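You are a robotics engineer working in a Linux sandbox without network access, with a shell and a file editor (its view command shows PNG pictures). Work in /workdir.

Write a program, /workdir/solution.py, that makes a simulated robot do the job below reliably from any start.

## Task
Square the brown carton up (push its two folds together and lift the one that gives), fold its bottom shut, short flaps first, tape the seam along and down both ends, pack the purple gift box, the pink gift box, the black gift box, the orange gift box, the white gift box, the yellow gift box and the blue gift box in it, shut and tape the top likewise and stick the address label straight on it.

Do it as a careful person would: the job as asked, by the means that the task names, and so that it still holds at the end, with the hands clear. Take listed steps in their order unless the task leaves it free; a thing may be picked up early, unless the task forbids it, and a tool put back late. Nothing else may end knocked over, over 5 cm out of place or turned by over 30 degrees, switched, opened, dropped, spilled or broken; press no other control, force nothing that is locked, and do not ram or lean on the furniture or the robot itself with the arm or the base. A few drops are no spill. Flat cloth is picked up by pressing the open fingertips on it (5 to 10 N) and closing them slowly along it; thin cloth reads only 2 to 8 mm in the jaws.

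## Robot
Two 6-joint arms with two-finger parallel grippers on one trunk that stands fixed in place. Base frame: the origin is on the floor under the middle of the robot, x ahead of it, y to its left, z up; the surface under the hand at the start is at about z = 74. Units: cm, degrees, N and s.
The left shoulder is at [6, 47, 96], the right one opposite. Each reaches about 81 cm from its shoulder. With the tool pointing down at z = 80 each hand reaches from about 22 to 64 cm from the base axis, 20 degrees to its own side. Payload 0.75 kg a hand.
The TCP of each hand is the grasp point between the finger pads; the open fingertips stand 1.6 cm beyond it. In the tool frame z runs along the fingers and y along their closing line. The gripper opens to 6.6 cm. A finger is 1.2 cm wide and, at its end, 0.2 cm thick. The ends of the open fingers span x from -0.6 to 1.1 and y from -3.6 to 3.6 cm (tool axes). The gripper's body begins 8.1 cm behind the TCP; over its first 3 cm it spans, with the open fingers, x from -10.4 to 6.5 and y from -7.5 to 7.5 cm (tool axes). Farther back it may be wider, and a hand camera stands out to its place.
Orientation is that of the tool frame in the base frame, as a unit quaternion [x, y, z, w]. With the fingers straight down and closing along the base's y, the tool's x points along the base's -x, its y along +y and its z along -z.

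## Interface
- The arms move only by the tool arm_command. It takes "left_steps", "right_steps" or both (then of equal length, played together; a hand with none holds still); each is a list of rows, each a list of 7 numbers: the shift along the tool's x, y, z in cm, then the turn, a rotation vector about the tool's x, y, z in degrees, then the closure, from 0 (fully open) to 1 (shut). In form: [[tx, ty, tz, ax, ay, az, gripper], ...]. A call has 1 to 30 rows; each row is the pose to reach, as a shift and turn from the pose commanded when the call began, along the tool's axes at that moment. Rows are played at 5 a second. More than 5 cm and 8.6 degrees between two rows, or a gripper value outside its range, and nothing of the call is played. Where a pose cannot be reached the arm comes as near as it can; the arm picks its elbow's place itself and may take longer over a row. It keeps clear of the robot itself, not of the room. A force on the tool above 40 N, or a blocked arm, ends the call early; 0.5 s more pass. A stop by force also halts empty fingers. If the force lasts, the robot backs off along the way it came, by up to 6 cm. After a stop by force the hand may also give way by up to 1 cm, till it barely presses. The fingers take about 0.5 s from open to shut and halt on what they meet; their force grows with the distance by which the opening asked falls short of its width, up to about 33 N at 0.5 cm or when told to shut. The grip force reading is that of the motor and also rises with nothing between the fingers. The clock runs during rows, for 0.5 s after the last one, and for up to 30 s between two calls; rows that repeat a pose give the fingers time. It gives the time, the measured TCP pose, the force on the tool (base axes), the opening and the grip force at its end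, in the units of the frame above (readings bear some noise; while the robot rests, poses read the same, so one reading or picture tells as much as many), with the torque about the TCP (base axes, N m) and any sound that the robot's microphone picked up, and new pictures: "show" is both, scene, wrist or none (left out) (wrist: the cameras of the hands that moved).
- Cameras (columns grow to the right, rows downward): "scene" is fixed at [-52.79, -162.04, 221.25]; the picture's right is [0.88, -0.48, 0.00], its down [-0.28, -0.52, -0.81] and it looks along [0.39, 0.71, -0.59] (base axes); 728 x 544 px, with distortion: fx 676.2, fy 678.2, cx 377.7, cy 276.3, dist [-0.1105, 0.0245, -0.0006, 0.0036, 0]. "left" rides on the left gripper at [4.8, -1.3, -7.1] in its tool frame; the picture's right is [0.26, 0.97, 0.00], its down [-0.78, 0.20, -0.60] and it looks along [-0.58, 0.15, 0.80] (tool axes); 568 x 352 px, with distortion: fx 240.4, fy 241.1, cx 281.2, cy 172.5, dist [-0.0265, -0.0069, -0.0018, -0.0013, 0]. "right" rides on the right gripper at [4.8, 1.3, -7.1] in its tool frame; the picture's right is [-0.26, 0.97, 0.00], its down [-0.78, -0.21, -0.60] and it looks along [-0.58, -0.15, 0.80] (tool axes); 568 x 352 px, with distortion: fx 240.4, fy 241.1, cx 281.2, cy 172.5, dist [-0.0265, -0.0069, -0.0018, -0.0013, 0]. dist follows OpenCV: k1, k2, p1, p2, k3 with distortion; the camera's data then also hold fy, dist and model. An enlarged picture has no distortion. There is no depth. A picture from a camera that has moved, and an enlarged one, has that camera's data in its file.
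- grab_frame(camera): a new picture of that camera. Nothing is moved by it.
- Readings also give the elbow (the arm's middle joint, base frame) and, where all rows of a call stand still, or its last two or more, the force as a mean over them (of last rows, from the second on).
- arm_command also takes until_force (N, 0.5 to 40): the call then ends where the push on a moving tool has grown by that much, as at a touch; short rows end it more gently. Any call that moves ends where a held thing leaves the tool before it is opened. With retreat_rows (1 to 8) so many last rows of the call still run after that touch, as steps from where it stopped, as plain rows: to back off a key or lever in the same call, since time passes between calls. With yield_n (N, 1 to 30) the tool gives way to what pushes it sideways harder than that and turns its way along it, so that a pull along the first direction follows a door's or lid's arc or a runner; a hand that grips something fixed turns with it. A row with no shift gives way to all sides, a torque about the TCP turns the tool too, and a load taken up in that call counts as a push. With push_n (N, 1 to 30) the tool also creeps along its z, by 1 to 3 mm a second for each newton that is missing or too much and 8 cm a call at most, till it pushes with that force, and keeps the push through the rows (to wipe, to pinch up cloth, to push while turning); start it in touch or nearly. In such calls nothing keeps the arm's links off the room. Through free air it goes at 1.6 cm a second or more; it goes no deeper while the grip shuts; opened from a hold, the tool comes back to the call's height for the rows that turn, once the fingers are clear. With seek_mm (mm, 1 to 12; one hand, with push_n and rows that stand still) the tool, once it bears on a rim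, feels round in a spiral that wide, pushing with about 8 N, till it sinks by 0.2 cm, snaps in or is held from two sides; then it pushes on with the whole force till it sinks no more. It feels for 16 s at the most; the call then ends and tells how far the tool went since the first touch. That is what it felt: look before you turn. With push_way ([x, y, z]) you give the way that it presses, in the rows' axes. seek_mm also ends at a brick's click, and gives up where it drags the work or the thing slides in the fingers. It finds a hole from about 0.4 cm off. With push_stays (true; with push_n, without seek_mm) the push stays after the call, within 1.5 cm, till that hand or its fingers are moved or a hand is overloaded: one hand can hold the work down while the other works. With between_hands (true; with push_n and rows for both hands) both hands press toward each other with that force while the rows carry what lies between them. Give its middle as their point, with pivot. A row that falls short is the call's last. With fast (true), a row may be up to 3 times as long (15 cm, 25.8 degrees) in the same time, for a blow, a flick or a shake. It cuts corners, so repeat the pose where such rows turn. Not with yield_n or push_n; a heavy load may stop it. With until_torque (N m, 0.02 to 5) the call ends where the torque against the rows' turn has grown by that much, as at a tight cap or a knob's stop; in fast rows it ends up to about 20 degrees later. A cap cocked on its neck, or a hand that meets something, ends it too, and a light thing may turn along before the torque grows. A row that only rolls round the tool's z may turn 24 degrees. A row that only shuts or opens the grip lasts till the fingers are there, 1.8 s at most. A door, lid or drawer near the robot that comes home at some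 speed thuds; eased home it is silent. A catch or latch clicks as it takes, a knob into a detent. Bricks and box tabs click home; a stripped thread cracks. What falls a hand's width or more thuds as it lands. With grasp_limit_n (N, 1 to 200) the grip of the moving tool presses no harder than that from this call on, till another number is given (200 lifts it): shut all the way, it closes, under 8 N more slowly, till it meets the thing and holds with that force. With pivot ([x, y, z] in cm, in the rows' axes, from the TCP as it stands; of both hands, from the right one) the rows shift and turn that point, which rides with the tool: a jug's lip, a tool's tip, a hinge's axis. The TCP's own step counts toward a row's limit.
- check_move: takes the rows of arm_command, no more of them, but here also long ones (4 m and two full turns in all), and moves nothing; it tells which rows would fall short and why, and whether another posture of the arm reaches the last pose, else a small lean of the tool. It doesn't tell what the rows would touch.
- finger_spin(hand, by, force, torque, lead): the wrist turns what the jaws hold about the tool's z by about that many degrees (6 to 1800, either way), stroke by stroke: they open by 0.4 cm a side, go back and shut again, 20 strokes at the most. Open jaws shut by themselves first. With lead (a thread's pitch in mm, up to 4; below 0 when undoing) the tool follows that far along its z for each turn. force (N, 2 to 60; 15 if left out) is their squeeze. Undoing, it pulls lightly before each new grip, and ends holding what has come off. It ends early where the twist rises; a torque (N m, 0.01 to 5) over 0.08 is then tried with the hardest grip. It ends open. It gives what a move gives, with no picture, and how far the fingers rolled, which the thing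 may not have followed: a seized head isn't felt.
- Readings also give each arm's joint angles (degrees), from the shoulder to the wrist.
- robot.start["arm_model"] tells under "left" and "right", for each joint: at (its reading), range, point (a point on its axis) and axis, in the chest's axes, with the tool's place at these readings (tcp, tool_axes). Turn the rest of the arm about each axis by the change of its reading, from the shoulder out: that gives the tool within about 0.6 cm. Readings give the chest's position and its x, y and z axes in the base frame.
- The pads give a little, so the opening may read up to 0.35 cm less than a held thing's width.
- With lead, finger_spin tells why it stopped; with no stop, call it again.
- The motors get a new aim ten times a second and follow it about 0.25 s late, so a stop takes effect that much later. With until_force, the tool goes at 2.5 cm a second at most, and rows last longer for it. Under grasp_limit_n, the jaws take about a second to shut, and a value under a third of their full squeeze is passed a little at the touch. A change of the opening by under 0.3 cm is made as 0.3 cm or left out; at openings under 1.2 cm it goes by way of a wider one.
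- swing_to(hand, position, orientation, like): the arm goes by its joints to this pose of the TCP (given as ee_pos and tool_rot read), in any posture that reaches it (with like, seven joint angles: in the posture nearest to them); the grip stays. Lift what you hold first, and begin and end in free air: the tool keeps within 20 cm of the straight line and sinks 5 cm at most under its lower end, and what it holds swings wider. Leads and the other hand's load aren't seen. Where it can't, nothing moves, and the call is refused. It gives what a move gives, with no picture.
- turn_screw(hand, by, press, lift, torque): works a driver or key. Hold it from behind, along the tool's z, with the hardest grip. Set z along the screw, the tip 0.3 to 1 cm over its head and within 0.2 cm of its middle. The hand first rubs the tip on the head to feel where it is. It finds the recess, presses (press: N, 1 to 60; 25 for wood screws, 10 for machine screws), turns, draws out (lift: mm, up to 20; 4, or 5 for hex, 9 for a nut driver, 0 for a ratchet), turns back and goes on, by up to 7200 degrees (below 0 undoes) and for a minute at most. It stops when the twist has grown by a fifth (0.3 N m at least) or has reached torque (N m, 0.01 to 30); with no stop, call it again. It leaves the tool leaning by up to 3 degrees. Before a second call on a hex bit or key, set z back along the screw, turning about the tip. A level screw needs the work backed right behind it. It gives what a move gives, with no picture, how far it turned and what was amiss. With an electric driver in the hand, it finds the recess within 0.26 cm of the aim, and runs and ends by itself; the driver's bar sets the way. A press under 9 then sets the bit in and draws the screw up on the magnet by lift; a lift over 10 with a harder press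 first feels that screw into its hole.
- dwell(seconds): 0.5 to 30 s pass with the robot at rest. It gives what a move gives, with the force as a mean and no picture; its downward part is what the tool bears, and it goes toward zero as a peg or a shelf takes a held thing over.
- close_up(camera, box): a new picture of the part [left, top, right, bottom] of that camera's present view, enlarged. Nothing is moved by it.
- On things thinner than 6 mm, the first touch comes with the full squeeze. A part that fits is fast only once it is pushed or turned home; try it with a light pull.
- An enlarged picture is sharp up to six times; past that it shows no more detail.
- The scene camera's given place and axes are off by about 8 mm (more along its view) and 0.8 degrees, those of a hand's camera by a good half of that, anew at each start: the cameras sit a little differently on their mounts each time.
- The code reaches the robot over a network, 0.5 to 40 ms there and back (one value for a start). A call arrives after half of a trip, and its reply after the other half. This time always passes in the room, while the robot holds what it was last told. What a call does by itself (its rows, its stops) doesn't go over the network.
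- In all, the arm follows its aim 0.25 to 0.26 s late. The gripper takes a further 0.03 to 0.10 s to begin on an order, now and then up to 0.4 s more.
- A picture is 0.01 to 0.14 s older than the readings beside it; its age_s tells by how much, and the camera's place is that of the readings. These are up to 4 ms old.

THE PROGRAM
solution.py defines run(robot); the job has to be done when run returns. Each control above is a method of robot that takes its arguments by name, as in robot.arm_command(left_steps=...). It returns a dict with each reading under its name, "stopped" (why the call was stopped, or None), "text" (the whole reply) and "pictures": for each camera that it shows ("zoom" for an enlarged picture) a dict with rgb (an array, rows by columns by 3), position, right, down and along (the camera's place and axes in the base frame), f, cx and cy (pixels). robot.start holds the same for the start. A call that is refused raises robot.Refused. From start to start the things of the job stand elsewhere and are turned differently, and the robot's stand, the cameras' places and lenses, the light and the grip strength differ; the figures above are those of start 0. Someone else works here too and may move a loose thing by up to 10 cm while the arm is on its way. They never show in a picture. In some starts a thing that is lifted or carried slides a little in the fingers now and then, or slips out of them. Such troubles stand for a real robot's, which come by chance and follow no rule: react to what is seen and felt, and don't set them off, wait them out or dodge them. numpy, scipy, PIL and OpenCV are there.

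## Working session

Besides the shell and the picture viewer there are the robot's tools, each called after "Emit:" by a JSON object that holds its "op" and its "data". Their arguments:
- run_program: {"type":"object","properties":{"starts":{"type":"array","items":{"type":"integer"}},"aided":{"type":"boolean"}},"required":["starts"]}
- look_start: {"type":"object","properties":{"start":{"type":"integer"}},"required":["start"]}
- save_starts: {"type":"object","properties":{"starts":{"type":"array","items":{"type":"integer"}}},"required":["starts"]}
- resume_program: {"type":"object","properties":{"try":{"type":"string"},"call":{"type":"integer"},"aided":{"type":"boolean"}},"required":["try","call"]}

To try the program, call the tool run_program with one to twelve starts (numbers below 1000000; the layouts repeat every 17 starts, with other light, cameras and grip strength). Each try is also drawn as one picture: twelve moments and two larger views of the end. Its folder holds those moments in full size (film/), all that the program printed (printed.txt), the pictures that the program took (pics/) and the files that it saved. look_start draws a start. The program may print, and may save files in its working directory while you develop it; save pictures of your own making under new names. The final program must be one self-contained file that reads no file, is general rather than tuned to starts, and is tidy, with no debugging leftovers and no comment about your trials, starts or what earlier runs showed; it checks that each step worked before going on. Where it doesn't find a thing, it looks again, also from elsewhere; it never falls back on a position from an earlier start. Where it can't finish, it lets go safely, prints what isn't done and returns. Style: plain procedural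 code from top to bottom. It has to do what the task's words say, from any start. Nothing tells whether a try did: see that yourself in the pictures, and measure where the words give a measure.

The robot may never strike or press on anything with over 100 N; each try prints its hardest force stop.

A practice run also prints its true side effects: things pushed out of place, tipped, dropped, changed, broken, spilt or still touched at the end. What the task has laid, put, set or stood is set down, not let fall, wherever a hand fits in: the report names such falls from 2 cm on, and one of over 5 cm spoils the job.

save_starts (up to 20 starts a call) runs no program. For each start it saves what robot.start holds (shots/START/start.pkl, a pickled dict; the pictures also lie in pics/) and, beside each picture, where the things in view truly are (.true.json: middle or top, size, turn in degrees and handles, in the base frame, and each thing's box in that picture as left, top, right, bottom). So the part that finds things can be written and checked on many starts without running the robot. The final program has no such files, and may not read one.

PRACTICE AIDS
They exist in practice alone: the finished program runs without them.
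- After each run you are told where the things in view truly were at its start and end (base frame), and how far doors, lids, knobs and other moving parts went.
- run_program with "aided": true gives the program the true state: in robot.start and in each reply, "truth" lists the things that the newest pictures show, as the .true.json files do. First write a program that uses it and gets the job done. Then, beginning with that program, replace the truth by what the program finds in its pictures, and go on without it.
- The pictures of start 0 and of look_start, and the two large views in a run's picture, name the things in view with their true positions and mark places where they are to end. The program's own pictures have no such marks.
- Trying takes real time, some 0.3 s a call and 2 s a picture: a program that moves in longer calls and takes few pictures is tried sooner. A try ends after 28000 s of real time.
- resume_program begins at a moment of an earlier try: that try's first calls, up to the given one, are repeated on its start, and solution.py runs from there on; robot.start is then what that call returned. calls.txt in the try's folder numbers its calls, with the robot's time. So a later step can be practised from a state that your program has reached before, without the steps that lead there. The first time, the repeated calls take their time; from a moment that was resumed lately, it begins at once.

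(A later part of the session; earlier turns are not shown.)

```bash
cd /workdir; cat src/base.py src/motion.py
```

```text
import numpy as np
import cv2
from scipy.optimize import linear_sum_assignment
from scipy.spatial.transform import Rotation

HANDS = ("left", "right")
X, Y, UP = np.eye(3)
TABLE = 74.0
UPPER_ARM, FOREARM, HAND_LENGTH, ELBOW_OFFSET = 30.6, 30.0, 20.0, 11.27
JOINT_LOW = np.array([-175.0, -104.0, 2.0, -175.0, -105.0, -175.0])
JOINT_HIGH = np.array([175.0, 70.0, 178.0, 175.0, 126.0, 175.0])
SIDE = {"left": 1.0, "right": -1.0}
SHOULDER_PLAN = np.array([6.0, 47.0, 96.0])
SHOULDER = {hand: SHOULDER_PLAN * (1, SIDE[hand], 1) for hand in HANDS}


def vec(*values):
    return np.array(values, float)


def unit(v):
    v = np.asarray(v, float)
    return v / np.linalg.norm(v)


def turn(axis, degrees):
    return Rotation.from_rotvec(unit(axis) * np.radians(degrees)).as_matrix()


def pose(position, axes=None):
    T = np.eye(4)
    T[:3, 3] = position
    if axes is not None:
        T[:3, :3] = axes
    return T


def inv(T):
    return pose(-T[:3, :3].T @ T[:3, 3], T[:3, :3].T)


def apply(T, points):
    return np.asarray(points, float) @ T[:3, :3].T + T[:3, 3]


def rotvec(R):
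    return np.degrees(Rotation.from_matrix(R).as_rotvec())


def from_rotvec(v):
    return Rotation.from_rotvec(np.radians(v)).as_matrix()


def tool_axes(along, closing):
    """Tool frame with the fingers along `along`, closing as near to `closing` as can be."""
    z = unit(along)
    y = unit(np.asarray(closing, float) - z * np.dot(closing, z))
    return np.column_stack([np.cross(y, z), y, z])


def heading(degrees):
    return vec(np.cos(np.radians(degrees)), np.sin(np.radians(degrees)), 0.0)


def bearing_of(direction):
    return np.degrees(np.arctan2(direction[1], direction[0]))


def wrap(degrees, period=360.0):
    return (degrees + period / 2) % period - period / 2


def blend(A, B, t):
    return pose(A[:3, 3] + t * (B[:3, 3] - A[:3, 3]),
                A[:3, :3] @ from_rotvec(t * rotvec(A[:3, :3].T @ B[:3, :3])))


def rot_x(d):
    c, s = np.cos(np.radians(d)), np.sin(np.radians(d))
    return np.array([[1, 0, 0], [0, c, -s], [0, s, c]])


def rot_y(d):
    c, s = np.cos(np.radians(d)), np.sin(np.radians(d))
    return np.array([[c, 0, s], [0, 1, 0], [-s, 0, c]])


def rot_z(d):
    c, s = np.cos(np.radians(d)), np.sin(np.radians(d))
    return np.array([[c, -s, 0], [s, c, 0], [0, 0, 1]])


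def arm_frames(hand, q):
    """Elbow, wrist and tool pose for the six joint angles."""
    s = SIDE[hand]
    waist = rot_z(-s * q[0])
    elbow = SHOULDER[hand] + waist @ rot_y(q[1] + ELBOW_OFFSET) @ UP * UPPER_ARM
    fore = waist @ rot_y(q[1] + q[2])
    wrist = elbow + fore @ UP * FOREARM
    axes = fore @ rot_z(-s * q[3]) @ rot_y(q[4]) @ rot_z(-s * q[5])
    return elbow, wrist, pose(wrist + axes[:, 2] * HAND_LENGTH, axes)


def arm_postures(hand, T):
    """Both wrist postures (elbow up) that give this tool pose, each with its margin to the joint limits."""
    s = SIDE[hand]
    w = T[:3, 3] - T[:3, 2] * HAND_LENGTH - SHOULDER[hand]
    reach = np.linalg.norm(w)
    cosine = (reach ** 2 - UPPER_ARM ** 2 - FOREARM ** 2) / (2 * UPPER_ARM * FOREARM)
    if abs(cosine) > 1:
        return []
    bend = np.arccos(cosine)
    upper = np.degrees(np.arctan2(np.hypot(w[0], w[1]), w[2])
                       - np.arctan2(FOREARM * np.sin(bend), UPPER_ARM + FOREARM * cosine))
    q = [-s * np.degrees(np.arctan2(w[1], w[0])), upper - ELBOW_OFFSET, np.degrees(bend) + ELBOW_OFFSET]
    M = (rot_z(-s * q[0]) @ rot_y(q[1] + q[2])).T @ T[:3, :3]
    pitch = np.degrees(np.arccos(np.clip(M[2, 2], -1, 1)))
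    first, last = np.degrees(np.arctan2(M[1, 2], M[0, 2])), np.degrees(np.arctan2(M[2, 1], -M[2, 0]))
    out = []
    for a, b, c in ((first, pitch, last), (wrap(first + 180), -pitch, wrap(last + 180))):
        full = np.array(q + [-s * a, b, -s * c])
        margin = min((full - JOINT_LOW).min(), (JOINT_HIGH - full).min(), np.degrees(bend) - 10)
        out.append((full, margin))
    return out


# ---------------------------------------------------------------- arms

FRICTION = vec(0.12, 0.35, 0.37, 0.12, 0.16, 0.23)
SAG_GAIN = vec(0.0, 0.155, 0.08, 0.8, 0.4, 1.0)
SAG_BIAS = vec(0.0, 0.15, 0.0, 0.0, 0.0, 0.0)
GIVE = vec(1.0, 0.3, 0.45, 3.0, 1.5, 3.0)
TIP = vec(0.25, 0.0, 1.6)
STATE = {}


class Trouble(Exception):
    """A step cannot be done or did not work."""


def joint_lines(hand, q):
    """The six joint axes, a point on each, and the tool pose."""
    elbow, wrist, T = arm_frames(hand, q)
    s = SIDE[hand]
    waist = rot_z(-s * q[0])
    fore = waist @ rot_y(q[1] + q[2])
    axes = np.array([-s * UP, waist[:, 1], waist[:, 1], -s * fore[:, 2],
                     (fore @ rot_z(-s * q[3]))[:, 1], -s * T[:3, 2]])
    return axes, np.array([SHOULDER[hand], SHOULDER[hand], elbow, wrist, wrist, wrist]), T


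def torques(axes, points, place, force):
    return (np.cross((place - points) / 100, force) * axes).sum(1)


def lead(hand, q, slack, press):
    """By how much the joints' aim must lead them, against weight, friction and what the tool presses on."""
    axes, points, T = joint_lines(hand, q)
    weight = np.zeros(6)
    for kg, centre, joints in ((0.8, 0.3 * points[1] + 0.7 * points[2], 2), (0.75, 0.4 * points[2] + 0.6 * points[3], 3),
                               (0.9, apply(T, (-1, 0, -13)), 6)):
        weight[:joints] += torques(axes, points, centre, -9.81 * kg * UP)[:joints]
    sag = SAG_BIAS + SAG_GAIN * weight
    friction = FRICTION + vec(0, 0.53 * abs(sag[1]), 0, 0, 0, 0)
    loads = [load for load in (STATE[hand]["load"], press) if load is not None]
    return friction * slack - sag + GIVE * sum(torques(axes, points, apply(T, p), f) for p, f in loads)


def motor_angles(hand):
    return np.delete(STATE["reply"][hand + "_joint angles"], 2)


def joints(hand):
    return motor_angles(hand) + STATE[hand]["offsets"]


def at(hand):
    return arm_frames(hand, joints(hand))[2]


def motor_pose(hand, q):
    """The pose that the robot has to be given for these joint angles."""
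    return shifted(arm_frames(hand, q - STATE[hand]["offsets"])[2], SHOULDER_PLAN * (1, SIDE[hand], 1) - SHOULDER[hand])


def opening(hand):
    return STATE["reply"][hand + "_grip_width"]


def goal(hand):
    return STATE[hand]["goal"]


def shifted(T, shift):
    return pose(T[:3, 3] + shift, T[:3, :3])


def lag(hand, point=TIP):
    return apply(at(hand), point) - apply(goal(hand), point)


def put(point, place, axes):
    """The tool pose with these axes that brings this point of the tool to that place."""
    return pose(np.asarray(place, float) - axes @ np.asarray(point, float), axes)


def lean(direction, degrees):
    return -UP * np.cos(np.radians(degrees)) + unit(direction) * np.sin(np.radians(degrees))


def posture(hand, T, near):
    """The joint angles for this pose that lie nearest to `near`, and their margin to the limits."""
    postures = arm_postures(hand, T)
    if not postures:
        return near, -99.0
    return min(postures, key=lambda p: np.abs(p[0] - near).sum())


def call(name, **arguments):
    reply = getattr(STATE["robot"], name)(**arguments)
    if "left_ee_pos" in reply:
        STATE["reply"] = reply
    return reply


def begin(robot):
    STATE.update(robot=robot, reply=robot.start, edge=30.0)
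    for hand in HANDS:
        STATE[hand] = dict(offsets=np.zeros(6), grip=0.0, busy=False, load=None, gift=None, held=np.zeros((0, 4)), slack=np.zeros(6))
        STATE[hand].update(q=joints(hand), goal=at(hand), aim=at(hand))


def swing(hand, q):
    """Goes straight by the joints to these angles; it also puts the known aim in step with the robot's."""
    arm = STATE[hand]
    slack = np.clip((q - joints(hand)) / 0.5, -1, 1)
    aimed = q + lead(hand, q, slack, None)
    aim = motor_pose(hand, aimed)
    reply = call("swing_to", hand=hand, position=aim[:3, 3].tolist(), like=np.insert(aimed - arm["offsets"], 2, 0.0).tolist(),
                 orientation=Rotation.from_matrix(aim[:3, :3]).as_quat().tolist())
    arm.update(goal=arm_frames(hand, q)[2], q=q, slack=slack, aim=aim)
    return not reply["stopped"]


def halt(stopped):
    """A stop changes the robot's aim for both hands: the stopped ones stay where they are, and the other takes up its goal again."""
    STATE["stop"] = STATE["reply"]["stopped"] or "out of reach"
    print("stopped:", STATE["stop"])
    for hand in HANDS:
        STATE[hand]["halted"] = at(hand)
        swing(hand, joints(hand) if hand in stopped else STATE[hand]["q"])
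    return False


def steps_needed(starts, ends, cm, degrees):
    steps = [inv(A) @ B for A, B in zip(starts, ends)]
    longest = max(max(np.linalg.norm(s[:3, 3]) / cm, np.linalg.norm(rotvec(s[:3, :3])) / degrees) for s in steps)
    return max(1, int(np.ceil(longest - 1e-6)))


def within_reach(hand, T):
    """This pose, drawn up to 4 cm toward the shoulder if the arm is too short for it."""
    wrist = apply(T, -HAND_LENGTH * UP) - SHOULDER[hand]
    return shifted(T, -unit(wrist) * np.clip(np.linalg.norm(wrist) - (UPPER_ARM + FOREARM - 0.6), 0, 4))


def next_row(hand, last, T, press):
    T = within_reach(hand, T)
    q, margin = posture(hand, T, last["q"])
    if margin < -3:
        raise Trouble("the %s hand cannot reach %s" % (hand, T[:3, 3].round()))
    slack = np.clip(last["slack"] + (q - last["q"]) / 0.15, -1, 1)
    return dict(goal=T, q=q, slack=slack, aim=motor_pose(hand, q + lead(hand, q, slack, press)))


def plan_rows(ways, cm, degrees, press):
    """Cuts the hands' ways into short rows that are played together."""
    rows = [{hand: STATE[hand] for hand in ways}]
    for k in range(max(len(way) for way in ways.values())):
        starts = {hand: rows[-1][hand]["goal"] for hand in ways}
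        ends = {hand: way[min(k, len(way) - 1)] for hand, way in ways.items()}
        count = steps_needed(starts.values(), ends.values(), cm, degrees)
        for i in range(count):
            last, row = rows[-1], {}
            for hand in ways:
                pressing = press[hand][k] if isinstance(press.get(hand), list) else press.get(hand)
                row[hand] = next_row(hand, last[hand], blend(starts[hand], ends[hand], (i + 1) / count), pressing)
            parts = steps_needed([last[hand]["aim"] for hand in ways], [row[hand]["aim"] for hand in ways], 4.8, 8.3)
            rows += [{hand: dict(row[hand], aim=blend(last[hand]["aim"], row[hand]["aim"], (j + 1) / parts)) for hand in ways}
                     for j in range(parts)]
    return rows[1:]


def move(left=None, right=None, cm=3.0, degrees=6.5, press=None, hold=0, **options):
    """Takes the hands through poses in straight lines. `press` gives, by hand, a point of the tool and its force."""
    ways = {hand: way if isinstance(way, list) else [way] for hand, way in zip(HANDS, (left, right)) if way is not None}
    rows = plan_rows(ways, cm, degrees, press or {})
    rows += rows[-1:] * hold
    for first in range(0, len(rows), 30):
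        part, steps = rows[first:first + 30], {}
        for hand in ways:
            relative = [inv(STATE[hand]["aim"]) @ row[hand]["aim"] for row in part]
            steps[hand + "_steps"] = [[*T[:3, 3].tolist(), *rotvec(T[:3, :3]).tolist(), STATE[hand]["grip"]] for T in relative]
        reply = call("arm_command", **steps, **options)
        for hand in ways:
            STATE[hand].update(part[-1][hand])
        if reply["stopped"] or "out of reach" in reply["text"]:
            return halt(ways)
    return True


def land(hand, T):
    """Lowers the hand slowly to this pose, or till it touches."""
    move(**{hand: T}, cm=0.25, until_force=15)


def fingers(hand, closure, rows=3, **options):
    STATE[hand]["grip"] = closure
    call("arm_command", **{hand + "_steps": [[0, 0, 0, 0, 0, 0, closure]] * rows}, **options)


def follow(hand, way):
    """For each posture that the way can begin in: the joint angles all along it, and their least margin to the limits."""
    for q, margin in arm_postures(hand, way[0]):
        postures = [q]
        for A, B in zip(way, way[1:]):
            count = steps_needed([A], [B], 3.0, 6.0) if margin > -5 else 0
            for i in range(count):
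                q, room = posture(hand, blend(A, B, (i + 1) / count), postures[-1])
                margin = min(margin, room, 40 - np.abs(q - postures[-1]).max())
                postures.append(q)
        yield postures, margin
```

```bash
cd /workdir; cat src/room.py src/shapes.py
```

```text
# ---------------------------------------------------------------- keeping clear

ROOM = {}
BERTH = 3.0


def prism(T, outline, low, high):
    """A convex solid: the corners of its lower and upper face, anticlockwise. Over eight corners a face, it counts as round."""
    outline = np.asarray(outline, float)
    return np.array([apply(T, np.column_stack([outline, np.full(len(outline), z)])) for z in (low, high)])


def block(T, low, high):
    return prism(T, [(low[0], low[1]), (high[0], low[1]), (high[0], high[1]), (low[0], high[1])], low[2], high[2])


def drum(T, centre, radius, low, high, corners=32):
    angles = np.linspace(0, 2 * np.pi, corners, endpoint=False)
    return prism(T, np.column_stack([np.cos(angles), np.sin(angles)]) * radius + centre[:2], low, high)


def stand_solids(margin=0.0):
    return [block(np.eye(4), (-24, -61, 77), (17.6 + margin, 61, 83.8 + margin)), block(np.eye(4), (-24, -7, 70), (-8, 7, 165))]


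def furnish():
    """The robot's stand, the table and the walls, as blocks that the arms keep out of."""
    here = np.eye(4)
    ROOM.update(table=[block(here, (10, -120, 60), (100, 90, TABLE))],
                room=[block(here, (85, -120, 60), (100, 90, 200)), block(here, (-40, 64, 60), (100, 90, 200))],
                neighbour=[block(here, (20, -120, 60), (100, -66, 92)), block(here, (55, -120, 60), (100, -62, 112))],
                stand=stand_solids(1.5))


def hand_balls(hand):
    """Balls that cover the hand, in the tool's frame: a centre and a radius each."""
    half = opening(hand) / 2
    fingers_ = [(0.25 + edge * (0.25 + 0.18 * back), side * (half + 0.1 + 0.17 * back), 1.6 - back, 0.3 + 0.19 * back)
                for side in (1, -1) for edge in (1, -1) for back in (0.25, 1.2, 2.3, 3.6, 5.0, 6.6)]
    rail = [(0, y, -8.8, 2.4) for y in (-5.6, -2.8, 0, 2.8, 5.6)]
    return np.array(fingers_ + rail + [(4.8, -1.3 * SIDE[hand], -8.2, 2.5), (-8.5, 0, -12, 3.4), (-4.5, 0, -12.3, 3),
                                       (0, 0, -13, 3.8), (0, 0, -19, 4)])


def balls_along(first, last, count, radius):
    return np.column_stack([np.linspace(first, last, count), np.full(count, radius)])


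def arm_balls(hand, q):
    """Balls that cover the hand, what it holds and the arm, in the base frame; the last five are the arm's foot."""
    elbow, wrist, T = arm_frames(hand, q)
    balls = np.vstack([hand_balls(hand), STATE[hand]["held"]])
    knee = SHOULDER[hand] + rot_z(-SIDE[hand] * q[0]) @ rot_y(q[1]) @ UP * 30
    return np.vstack([np.column_stack([apply(T, balls[:, :3]), balls[:, 3]]), balls_along(wrist, elbow, 7, 4.5)[1:],
                      balls_along(knee, SHOULDER[hand], 7, 4.0)[:6], balls_along(SHOULDER[hand], SHOULDER[hand] - 8 * UP, 2, 8.5)])


def other(hand):
    return HANDS[hand == "left"]


def ruler(blocks):
    """A function that tells the gaps between each of these blocks and some balls."""
    blocks = np.array(blocks)
    edges = np.stack([blocks[:, 0, 1], blocks[:, 0, 3], blocks[:, 1, 0]], 1) - blocks[:, :1, 0]
    centres, sizes = blocks.mean((1, 2)), np.linalg.norm(edges, axis=2)
    axes = (edges / sizes[..., None]).transpose(0, 2, 1)

    def gaps(balls):
        beyond = np.abs((balls[:, :3] - centres[:, None]) @ axes) - sizes[:, None] / 2
        return np.linalg.norm(beyond.clip(0), axis=2) + beyond.max(2).clip(max=0) - balls[:, 3]

    return gaps


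def blocks_but(ignore):
    return [solid for name, solids in ROOM.items() if name not in ignore for solid in solids]


def gauge(hand, ignore=()):
    """A function that tells, for joint angles, the gap between this arm and each block, and last the other arm or its own foot."""
    outside, beside = ruler(blocks_but(ignore)), arm_balls(hand, joints(hand))[-2:]
    if other(hand) not in ignore:
        beside = np.vstack([beside, arm_balls(other(hand), joints(other(hand))) + (0, 0, 0, 1)])

    def gaps(q):
        balls = arm_balls(hand, q)[:-5]
        apart = np.linalg.norm(balls[:, None, :3] - beside[:, :3], axis=2) - balls[:, 3:] - beside[:, 3]
        return np.append(outside(balls).min(1), apart.min())

    return gaps


def sweep(a, b):
    """About how far the hand goes between two postures, in cm."""
    return np.abs(b - a) @ vec(0.9, 0.9, 0.7, 0.35, 0.35, 0.2)


def lever(hand, q):
    """How far out from the line between the finger pads the hand's load hangs."""
    axes, load = arm_frames(hand, q)[2][:3, :3], STATE[hand]["load"]
    return 0.0 if load is None else abs(np.cross(axes @ load[0], UP) @ axes[:, 1])


def route(hand, first, last):
    """Postures by which the arm gets from one to the other without touching anything or letting a load swing in the fingers."""
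    room = gauge(hand)
    gaps = lambda q: np.append(room(q), BERTH + 5 - lever(hand, q))
    need = np.minimum(BERTH, np.minimum(gaps(first), gaps(last)) - 0.3)

    def free(a, b):
        return all((gaps(q) >= need).all() for q in np.linspace(a, b, 3 + int(sweep(a, b) / 2.5)))

    if free(first, last):
        return [last]
    chance = np.random.default_rng(0)
    stops, ends = [], [arm_frames(hand, q)[2] for q in (first, last)]
    for t, wide in zip(chance.uniform(-0.2, 1.2, 700).clip(0, 1), chance.uniform(0.2, 1.3, 700)):
        between, T = first + t * (last - first), shifted(blend(*ends, t), wide * (12 * UP + 10 * chance.normal(size=3)))
        stops += [between + wide * chance.normal(size=6) * (25, 30, 30, 30, 30, 25), posture(hand, T, between)[0]]
    stops = [q for q in stops if (q > JOINT_LOW + 12).all() and (q < JOINT_HIGH - 4).all() and abs(q[4]) > 10
             and 25 < q[2] < 150 and (gaps(q) >= need + 1).all()]
    ahead, behind = [], []
    for stop in sorted(stops, key=lambda q: sweep(first, q) + sweep(q, last)):
        reached, leads = free(first, stop), free(stop, last)
        if reached and leads:
            return [stop, last]
        for a, b in [(stop, b) for b in behind[:8] if reached] + [(a, stop) for a in ahead[:8] if leads]:
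            if free(a, b):
                return [a, b, last]
        ahead, behind = ahead + [stop] * reached, behind + [stop] * leads
    raise Trouble("the %s arm has no free way" % hand)


def glide(hand, first, last):
    """Swings between two postures; in parts where the tool would stray far from the straight line, or the robot finds no way."""
    postures = np.linspace(first, last, 13)
    path = np.array([arm_frames(hand, q)[2][:3, 3] for q in postures])
    stray = np.linalg.norm(path - np.linspace(path[0], path[-1], 13), axis=1).max()
    if stray < 14 and path[:, 2].min() > path[[0, -1], 2].min() - 3:
        try:
            return swing(hand, last) or halt([hand])
        except STATE["robot"].Refused:
            if sweep(first, last) < 15:
                return move(**{hand: [arm_frames(hand, q)[2] for q in postures[3::3]]})
    middle = next((postures[k] for k in (6, 5, 7, 4, 8) if abs(postures[k, 4]) > 10), postures[6])
    return glide(hand, first, middle) and glide(hand, middle, last)


def travel(hand, q):
    """Takes the arm through free air to these joint angles. It goes on if it stopped only because it lost what it held."""
    for attempt in range(3):
        stops = [joints(hand)] + route(hand, joints(hand), q)
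        if all(glide(hand, first, last) for first, last in zip(stops, stops[1:])):
            return
        if "force" in STATE["stop"] or "blocked" in STATE["stop"]:
            break
    raise Trouble("the %s arm met something on its way" % hand)


def rate(hand, ways, ignore=(), reach=12.0, gap=1.5):
    """Of these ways, the first that the arm can follow with room to spare, else the best one: its merit (1 at best,
    below 0 if it cannot be followed), its number, the way itself and the posture that it begins in."""
    gaps, best = gauge(hand, ignore), (-9.0, None, None, None)
    for number, way in enumerate(ways):
        for postures, margin in follow(hand, way):
            if margin / reach > best[0]:
                merit = min(margin / reach, min(gaps(q).min() for q in postures) / gap, 1.0)
                best = max(best, (merit - sweep(joints(hand), postures[0]) / 5000, number, way, postures[0]), key=lambda item: item[0])
        if best[0] > 0.93:
            break
    return best


def choose(hand, ways, ignore=(), reach=12.0, gap=1.5):
    merit, _, way, q = rate(hand, ways, ignore, reach, gap)
    if merit < -0.3:
        raise Trouble("the %s hand cannot get there" % hand)
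    return way, q


def set_out(hand, ways, ignore=(), reach=12.0, gap=1.5):
    """Chooses one of the ways and takes the arm to its first pose."""
    way, q = choose(hand, ways, ignore, reach, gap)
    travel(hand, q)
    return way


def set_out_both(ways, ignore=(), reach=12.0, gap=1.5):
    """Chooses a way for each hand, so that the two can be played together, and takes the arms to their first poses."""
    rated = [sorted((rate(hand, [way], (*ignore, other(hand)), reach, gap) for way in ways[hand]), key=lambda item: -round(item[0], 1))[:8]
             for hand in HANDS]
    bodies = [[np.array([arm_balls(hand, posture(hand, T, item[3])[0]) for T in item[2]]) for item in items if item[0] > -0.3]
              for hand, items in zip(HANDS, rated)]
    best = -0.3, None
    for left, a in zip(rated[0], bodies[0]):
        for right, b in zip(rated[1], bodies[1]):
            apart = np.linalg.norm(a[:, :, None, :3] - b[:, None, :, :3], axis=3) - a[:, :, None, 3] - b[:, None, :, 3]
            merit = min(left[0], right[0], apart.min() / 1.5)
            best = (merit, (left, right)) if merit > best[0] + 0.08 else best
    if best[1] is None:
        raise Trouble("the hands cannot get there together")
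    for hand, item in zip(HANDS, best[1]):
        travel(hand, item[3])
    return [item[2] for item in best[1]]


def facing(hand, place, along, roll=0.0):
    """Tool axes with the fingers this way and the camera toward the shoulder, then rolled."""
    outward = unit((np.asarray(place) - SHOULDER[hand]) * (1, 1, 0))
    return tool_axes(along, np.cross(UP, outward)) @ rot_z(roll)


# ---------------------------------------------------------------- the things

GIFT = vec(5.0, 5.0, 3.8)
ROLLER, ROLL, HANDLE = vec(14.15, -5.1, 0.0), vec(3.67, 0.92, 0.0), vec(-8.9, -1.72, 0.0)


def gift_pose(x, y, yaw, tipped=False, rise=0.0):
    """The middle of a gift box's underside; a tipped box lies on its side, with its top toward -y."""
    return flat_pose(x, y, yaw, TABLE + rise) @ (pose((0, GIFT[2] / 2, GIFT[1] / 2), rot_x(90)) if tipped else np.eye(4))


def gift_at(B):
    return [block(B, GIFT * (-0.5, -0.5, 0), GIFT * (0.5, 0.5, 1))]


def gift_solids(*place):
    return gift_at(gift_pose(*place))


def flat_solids(x, y, yaw):
    """The flat carton about the middle of the long wall that it lies on: x toward its right fold."""
    T = flat_pose(x, y, yaw)
    return [block(T, (5.25, -13.65, 1.0), (29.1, 13.65, 1.37)),
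            block(T @ pose((-12, 0, 0.55), rot_y(-2)), (-0.1, -13.3, -0.17), (16.75, 13.3, 0.17))]


def gun_solids(T):
    """The tape gun about its middle: x from the handle to the roller, z along the roll's axis, away from the side plate."""
    angles = np.radians(np.arange(16) // 4 * 90 + np.tile((10, 35, 55, 80), 4))
    ring = np.column_stack([np.cos(angles), np.sin(angles)])
    handle = prism(T @ pose(HANDLE, np.roll(np.eye(3), 1, 0)), 0.7 * ring + np.sign(ring) * (0.45, 0.9), -6.35, 6.35)
    plate = prism(T, [(-3.8, -3.1), (9.6, -4.55), (9.6, -1.5), (3.7, 2.6), (-3.8, 2.25)], -2.9, -2.65)
    return [handle, drum(T, ROLL, 5.4, -2.4, 2.4), drum(T, ROLL, 3.78, 2.3, 2.42), drum(T, ROLLER, 1.2, -2.6, 2.6, 16), plate]


def lying_gun_solids(x, y, yaw):
    return gun_solids(flat_pose(x, y, yaw, TABLE + 2.9))


def feeder_solids(x, y, yaw):
    """The feeder, and the label that it offers toward its -y."""
    T = flat_pose(x, y, yaw)
    return [block(T, (-5.9, -5.0, 0), (5.9, 5.8, 7.3)), block(T, (-3.8, -8.3, 7.48), (3.8, 3.1, 7.5))]


def easel_solids(x, y, yaw):
    return [block(flat_pose(x, y, yaw) @ pose((0, 0, 0), rot_y(28.5)), (0, -21.1, 0), (0.3, 21.1, 30.3))]
```

```bash
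cd /workdir; cat src/vision.py
```

```text
# ---------------------------------------------------------------- pictures and solids

MOUNT = {}


def view_of(picture, hand=None):
    """A picture with its camera, and how far off the arms are in each part of it."""
    view = dict(rgb=picture["rgb"], tone=np.sqrt(cv2.GaussianBlur(picture["rgb"].astype(np.float32), (0, 0), 0.7)), hand=hand,
                given=pose(picture["position"], np.column_stack([picture["right"], picture["down"], picture["along"]])),
                focal=vec(picture["f"], picture.get("fy", picture["f"])), centre=vec(picture["cx"], picture["cy"]),
                dist=np.asarray(picture.get("dist", np.zeros(5)), float), motors=hand and motor_angles(hand))
    view["eye"] = eye_of(view)
    balls = np.vstack([arm_balls(side, joints(side)) for side in HANDS])
    centres, grid = balls[:, :3] - view["eye"][:3, 3], np.indices(view["rgb"][::4, ::4].shape[:2])[::-1]
    ranges = np.linalg.norm(centres, axis=1)
    ahead = rays(view, grid.reshape(2, -1).T * 4 + 1.5) @ centres.T
    hit = (ahead > 0) & (ranges ** 2 - ahead ** 2 < balls[:, 3] ** 2) & (ranges > balls[:, 3] + 2.5)
    view["arms"] = np.where(hit, ahead, 999).min(1).reshape(grid.shape[1:])
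    return view


def eye_of(view):
    """Where the camera of this view truly was, as far as is known."""
    hand = view["hand"]
    if hand is None:
        return MOUNT["scene"] @ view["given"]
    return arm_frames(hand, view["motors"] + STATE[hand]["offsets"])[2] @ MOUNT[hand]


def mount_cameras():
    MOUNT["scene"] = np.eye(4)
    for hand in HANDS:
        s = SIDE[hand]
        MOUNT[hand] = pose((4.8, -1.3 * s, -7.1), tool_axes((-0.576, 0.153 * s, 0.803), (-0.776, 0.205 * s, -0.596)))


def project(view, points):
    local = apply(inv(view["eye"]), np.atleast_2d(points))
    x, y = np.clip(local[:, :2] / np.maximum(local[:, 2:], 0.1), -1.7, 1.7).T
    k1, k2, p1, p2, k3 = view["dist"]
    r2 = x * x + y * y
    gain = 1 + r2 * (k1 + r2 * (k2 + r2 * k3))
    bent = np.column_stack([x * gain + 2 * p1 * x * y + p2 * (r2 + 2 * x * x), y * gain + p1 * (r2 + 2 * y * y) + 2 * p2 * x * y])
    return bent * view["focal"] + view["centre"]


def rays(view, pixels):
    matrix = np.array([[view["focal"][0], 0, view["centre"][0]], [0, view["focal"][1], view["centre"][1]], [0, 0, 1]])
    flat = cv2.undistortPoints(np.asarray(pixels, float).reshape(-1, 1, 2), matrix, view["dist"])[:, 0]
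    lines = np.column_stack([flat, np.ones(len(flat))]) @ view["eye"][:3, :3].T
    return lines / np.linalg.norm(lines, axis=1)[:, None]


def sight(view, points):
    """The pixels of these points, and which of them lie in the picture and clear of the arms."""
    pixels, offsets = project(view, points), np.atleast_2d(points) - view["eye"][:3, 3]
    size = vec(*view["rgb"].shape[1::-1])
    inside = (pixels > 3).all(1) & (pixels < size - 4).all(1) & (offsets @ view["eye"][:3, 2] > 1)
    pixels = pixels * inside[:, None]
    return pixels, inside & (np.linalg.norm(offsets, axis=1) < view["arms"][pixels[:, 1].astype(int) // 4, pixels[:, 0].astype(int) // 4])


def sample(image, pixels):
    grid = pixels.reshape(-1, pixels.shape[-2], 2).astype(np.float32)
    values = cv2.remap(image, grid[..., 0], grid[..., 1], cv2.INTER_LINEAR, borderMode=cv2.BORDER_REPLICATE)
    return values.reshape(pixels.shape[:-1] + image.shape[2:])


def faces_of(solid):
    """Outward normals and offsets: the sides, then the lower and the upper face."""
    low, high = solid
    cap = np.cross(low[1] - low[0], low[2] - low[1])
    normals = np.vstack([np.cross(np.roll(low, -1, 0) - low, high - low), -cap, cap])
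    normals /= np.linalg.norm(normals, axis=1)[:, None]
    return normals, (normals * np.vstack([low, low[0], high[0]])).sum(1)


def hidden(points, eye, solids, skin=0.06):
    """Which points lie behind these solids."""
    out = np.zeros(len(points), bool)
    for solid in solids:
        normals, offsets = faces_of(solid)
        start, rate = normals @ eye - offsets + skin, (points - eye) @ normals.T
        cross = -start / np.where(np.abs(rate) < 1e-9, 1e-9, rate)
        enter = np.where(rate < 0, cross, 0).max(1)
        out |= np.maximum(enter, 0) < np.where(rate >= 0, cross, 1).min(1).clip(max=1)
    return out


def edge_marks(solids, view, spacing, others=()):
    """Marks along the edges that show: the two corners (counted through all solids) that each lies between, and how far along."""
    eye, marks, first = view["eye"][:3, 3], [], 0
    for solid in solids:
        normals, offsets = faces_of(solid)
        seen, k = normals @ eye > offsets, solid.shape[1]
        for i in range(k):
            j = (i + 1) % k
            for a, b, shows in ((i, j, seen[i] or seen[k]), (k + i, k + j, seen[i] or seen[k + 1]),
                                (j, k + j, seen[i] != seen[j] if k > 8 else seen[i] or seen[j])):
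                if shows:
                    marks.append((first + a, first + b))
        first += 2 * k
    corners, pairs = corners_of(solids), np.array(marks)
    lengths = np.linalg.norm(project(view, corners[pairs[:, 0]]) - project(view, corners[pairs[:, 1]]), axis=1)
    counts = np.clip(np.round(lengths / spacing), lengths > spacing / 4, 40).astype(int)
    pairs, shares = np.repeat(pairs, counts, 0), np.concatenate([(np.arange(n) + 0.5) / max(n, 1) for n in counts])
    points = marked(corners, (pairs, shares))
    keep = ~hidden(points, eye, list(solids) + list(others))
    return pairs[keep], shares[keep]


def corners_of(solids):
    return np.concatenate([solid.reshape(-1, 3) for solid in solids])


def marked(corners, marks, further=0.0):
    pairs, shares = marks
    return corners[pairs[:, 0]] + (shares[:, None] + further) * (corners[pairs[:, 1]] - corners[pairs[:, 0]])


def edge_profiles(view, corners, marks, reach):
    """For each mark its pixel, the edge's normal there, and the colour contrast at steps along that normal."""
    pixels = project(view, marked(corners, marks))
    along = project(view, marked(corners, marks, 0.01)) - pixels
    along /= np.maximum(np.linalg.norm(along, axis=1), 1e-9)[:, None]
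    normals, steps = along[:, ::-1] * (1, -1), np.arange(-reach - 1, reach + 1.01, 0.5)
    lines = pixels[:, None] + normals[:, None] * steps[None, :, None]
    tones = sum(sample(view["tone"], lines + along[:, None] * k) for k in (-1.5, 0, 1.5)) / 3
    return pixels, normals, steps[1:-1], np.linalg.norm(tones[:, 2:] - tones[:, :-2], axis=2)


def match_edges(view, corners, marks, reach):
    """For each mark the nearest strong edge in the picture: a pixel on it, its normal and how much it counts."""
    pixels, normals, steps, contrast = edge_profiles(view, corners, marks, reach)
    peaks = (contrast[:, 1:-1] >= contrast[:, 2:]) & (contrast[:, 1:-1] >= contrast[:, :-2])
    merit = peaks * np.sqrt(contrast[:, 1:-1]) * np.exp(-0.7 * (steps[1:-1] / reach) ** 2)
    best, rows = merit.argmax(1) + 1, np.arange(len(pixels))
    before, peak, after = (contrast[rows, best + k] for k in (-1, 0, 1))
    shift = steps[best] + np.clip(0.25 * (before - after) / np.minimum(before - 2 * peak + after, -1e-6), -0.5, 0.5)
    return pixels + normals * shift[:, None], normals, np.clip((peak - 0.12) / 0.4, 0, 1) * (merit.max(1) > 0)


def improve(misses, x, start, spread, trust, widths):
    """One robust step of least squares from x, with `start` and `spread` as what is known beforehand.
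    Returns the new numbers, their standard errors and the misses that are left."""
    miss = misses(x)
    slopes = np.column_stack([(misses(x + 0.01 * step) - miss) / 0.01 for step in np.diag(spread)])
    change = np.zeros(len(x))
    for width in widths:
        weights = trust / (1 + ((miss + slopes @ change) / width) ** 2) ** 2 / 4
        stiffness = slopes.T @ (slopes * weights[:, None]) + np.eye(len(x))
        change = -np.linalg.solve(stiffness, slopes.T @ (weights * miss) + (x - start) / spread)
    return x + change * spread, np.sqrt(np.diag(np.linalg.inv(stiffness))) * spread, miss + slopes @ change


def fit_edges(views, model, start, spread, reaches=(8, 5, 3, 2), spacing=7, others=(), ties=list):
    """Moves the numbers of a model till its edges lie on those in the views. `model` gives the solids, and may move the
    views' cameras; `ties` gives further misses. Returns the numbers, their standard errors and the share of the marks that found an edge."""
    x, spread = np.array(start, float), np.asarray(spread, float)
    eyes = [view["eye"] for view in views]
    for reach in reaches:
        solids, found = model(x), []
        corners = corners_of(solids)
        for view, eye in zip(views, eyes):
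            placed = dict(view, eye=eye)
            marks = edge_marks(solids, placed, spacing, others)
            seen = sight(placed, marked(corners, marks))[1]
            if seen.any():
                marks = marks[0][seen], marks[1][seen]
                found.append((view, marks, *match_edges(placed, corners, marks, reach)))
        if not found:
            return x, spread, 0.0

        def misses(numbers):
            moved = corners_of(model(numbers))
            return np.concatenate([((project(view, marked(moved, marks)) - pixels) * normals).sum(1)
                                   for view, marks, pixels, normals, _ in found] + [ties()])

        trust = np.concatenate([item[4] for item in found] + [np.ones(len(ties()))])
        widths = np.geomspace(max(reach, 3 * np.median(np.abs(misses(x)))), max(0.7, reach / 5), 7)
        x, errors, left = improve(misses, x, start, spread, trust, widths)
        model(x)
        eyes = [view["eye"] for view in views]
    return x, errors, np.mean((np.abs(left) < 1.2) & (trust > 0.3))


def edge_maps(tone, slack):
    """How strong an edge there is within `slack` pixels, from 0 to 255, for each of eight directions across it."""
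    dx, dy = (cv2.Sobel(cv2.GaussianBlur(tone, (0, 0), 0.6), -1, *order) / 8 for order in ((1, 0), (0, 1)))
    xx, xy, yy = (np.einsum("ijk,ijk->ij", a, b) for a, b in ((dx, dx), (dx, dy), (dy, dy)))
    across = [np.sqrt(np.abs(xx * c * c + 2 * xy * c * s + yy * s * s))
              for c, s, _ in (heading(22.5 * k).tolist() for k in range(8))]
    clear = (np.maximum(across[k] - 1.5 * across[k - 4] - 0.03, 0) for k in range(8))
    kernel = cv2.getStructuringElement(cv2.MORPH_ELLIPSE, (2 * slack + 1,) * 2)
    return np.array([cv2.GaussianBlur(cv2.dilate((255 * c / (c + 0.15)).astype(np.uint8), kernel), (0, 0), 0.5 * slack + 0.3) for c in clear])


def sectors_of(along):
    return np.round(np.arctan2(along[:, 0], -along[:, 1]) / np.pi * 8).astype(int) % 8


def scale_at(view, point):
    """Pixels to a centimetre at this point."""
    return view["focal"][0] / max(5.0, (point - view["eye"][:3, 3]) @ view["eye"][:3, 2])


def edge_scores(view, maps, solids, moves, spacing, others):
    """For each of these shifts of the solids, the summed strength of the picture's edges at theirs; and the number of marks."""
    corners = corners_of(solids)
    marks = edge_marks(solids, view, spacing, others)
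    points = marked(corners, marks)
    sectors = sectors_of(project(view, marked(corners, marks, 0.01)) - project(view, points))
    pixels, seen = sight(view, (points + moves[:, None]).reshape(-1, 3))
    columns, rows = np.round(pixels).astype(int).T
    strengths = maps[np.tile(sectors, len(moves)), rows, columns] / 255
    return ((strengths - 0.2) * seen).reshape(len(moves), -1).sum(1), len(points)


def disc(reach, step):
    line = np.arange(-np.floor(reach / step), np.floor(reach / step) + 1) * step
    return np.array([(x, y, 0) for x in line for y in line if np.hypot(x, y) <= reach])


def search(views, model, guesses, reach, step=0.4, others=()):
    """Tries each guess at the model's numbers, shifted over the table within reach. Gives the best numbers and their score."""
    moves, shapes, sums, counts = disc(reach, step), [model(*guess) for guess in guesses], 0.0, 1.0
    for view in views:
        pixels = step * scale_at(view, shapes[0][0][1, 0])
        maps = edge_maps(view["tone"], int(round(pixels / 2)))
        scores = [edge_scores(view, maps, solids, moves, max(5.0, 2 * pixels), others) for solids in shapes]
        sums, counts = sums + np.array([score for score, _ in scores]), counts + np.array([[count] for _, count in scores])
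    k, m = np.unravel_index(np.argmax(sums / counts), sums.shape)
    return vec(*(guesses[k][:2] + moves[m, :2]), *guesses[k][2:]), (sums / counts)[k, m]


def varied(numbers, index, changes):
    return [numbers + change * np.eye(len(numbers))[index] for change in changes]


def nudge(numbers):
    """The pose of a shift and a rotation vector."""
    return pose(numbers[:3], from_rotvec(numbers[3:6]))


def flat_pose(x, y, yaw, z=TABLE):
    return pose((x, y, z), rot_z(yaw))
```

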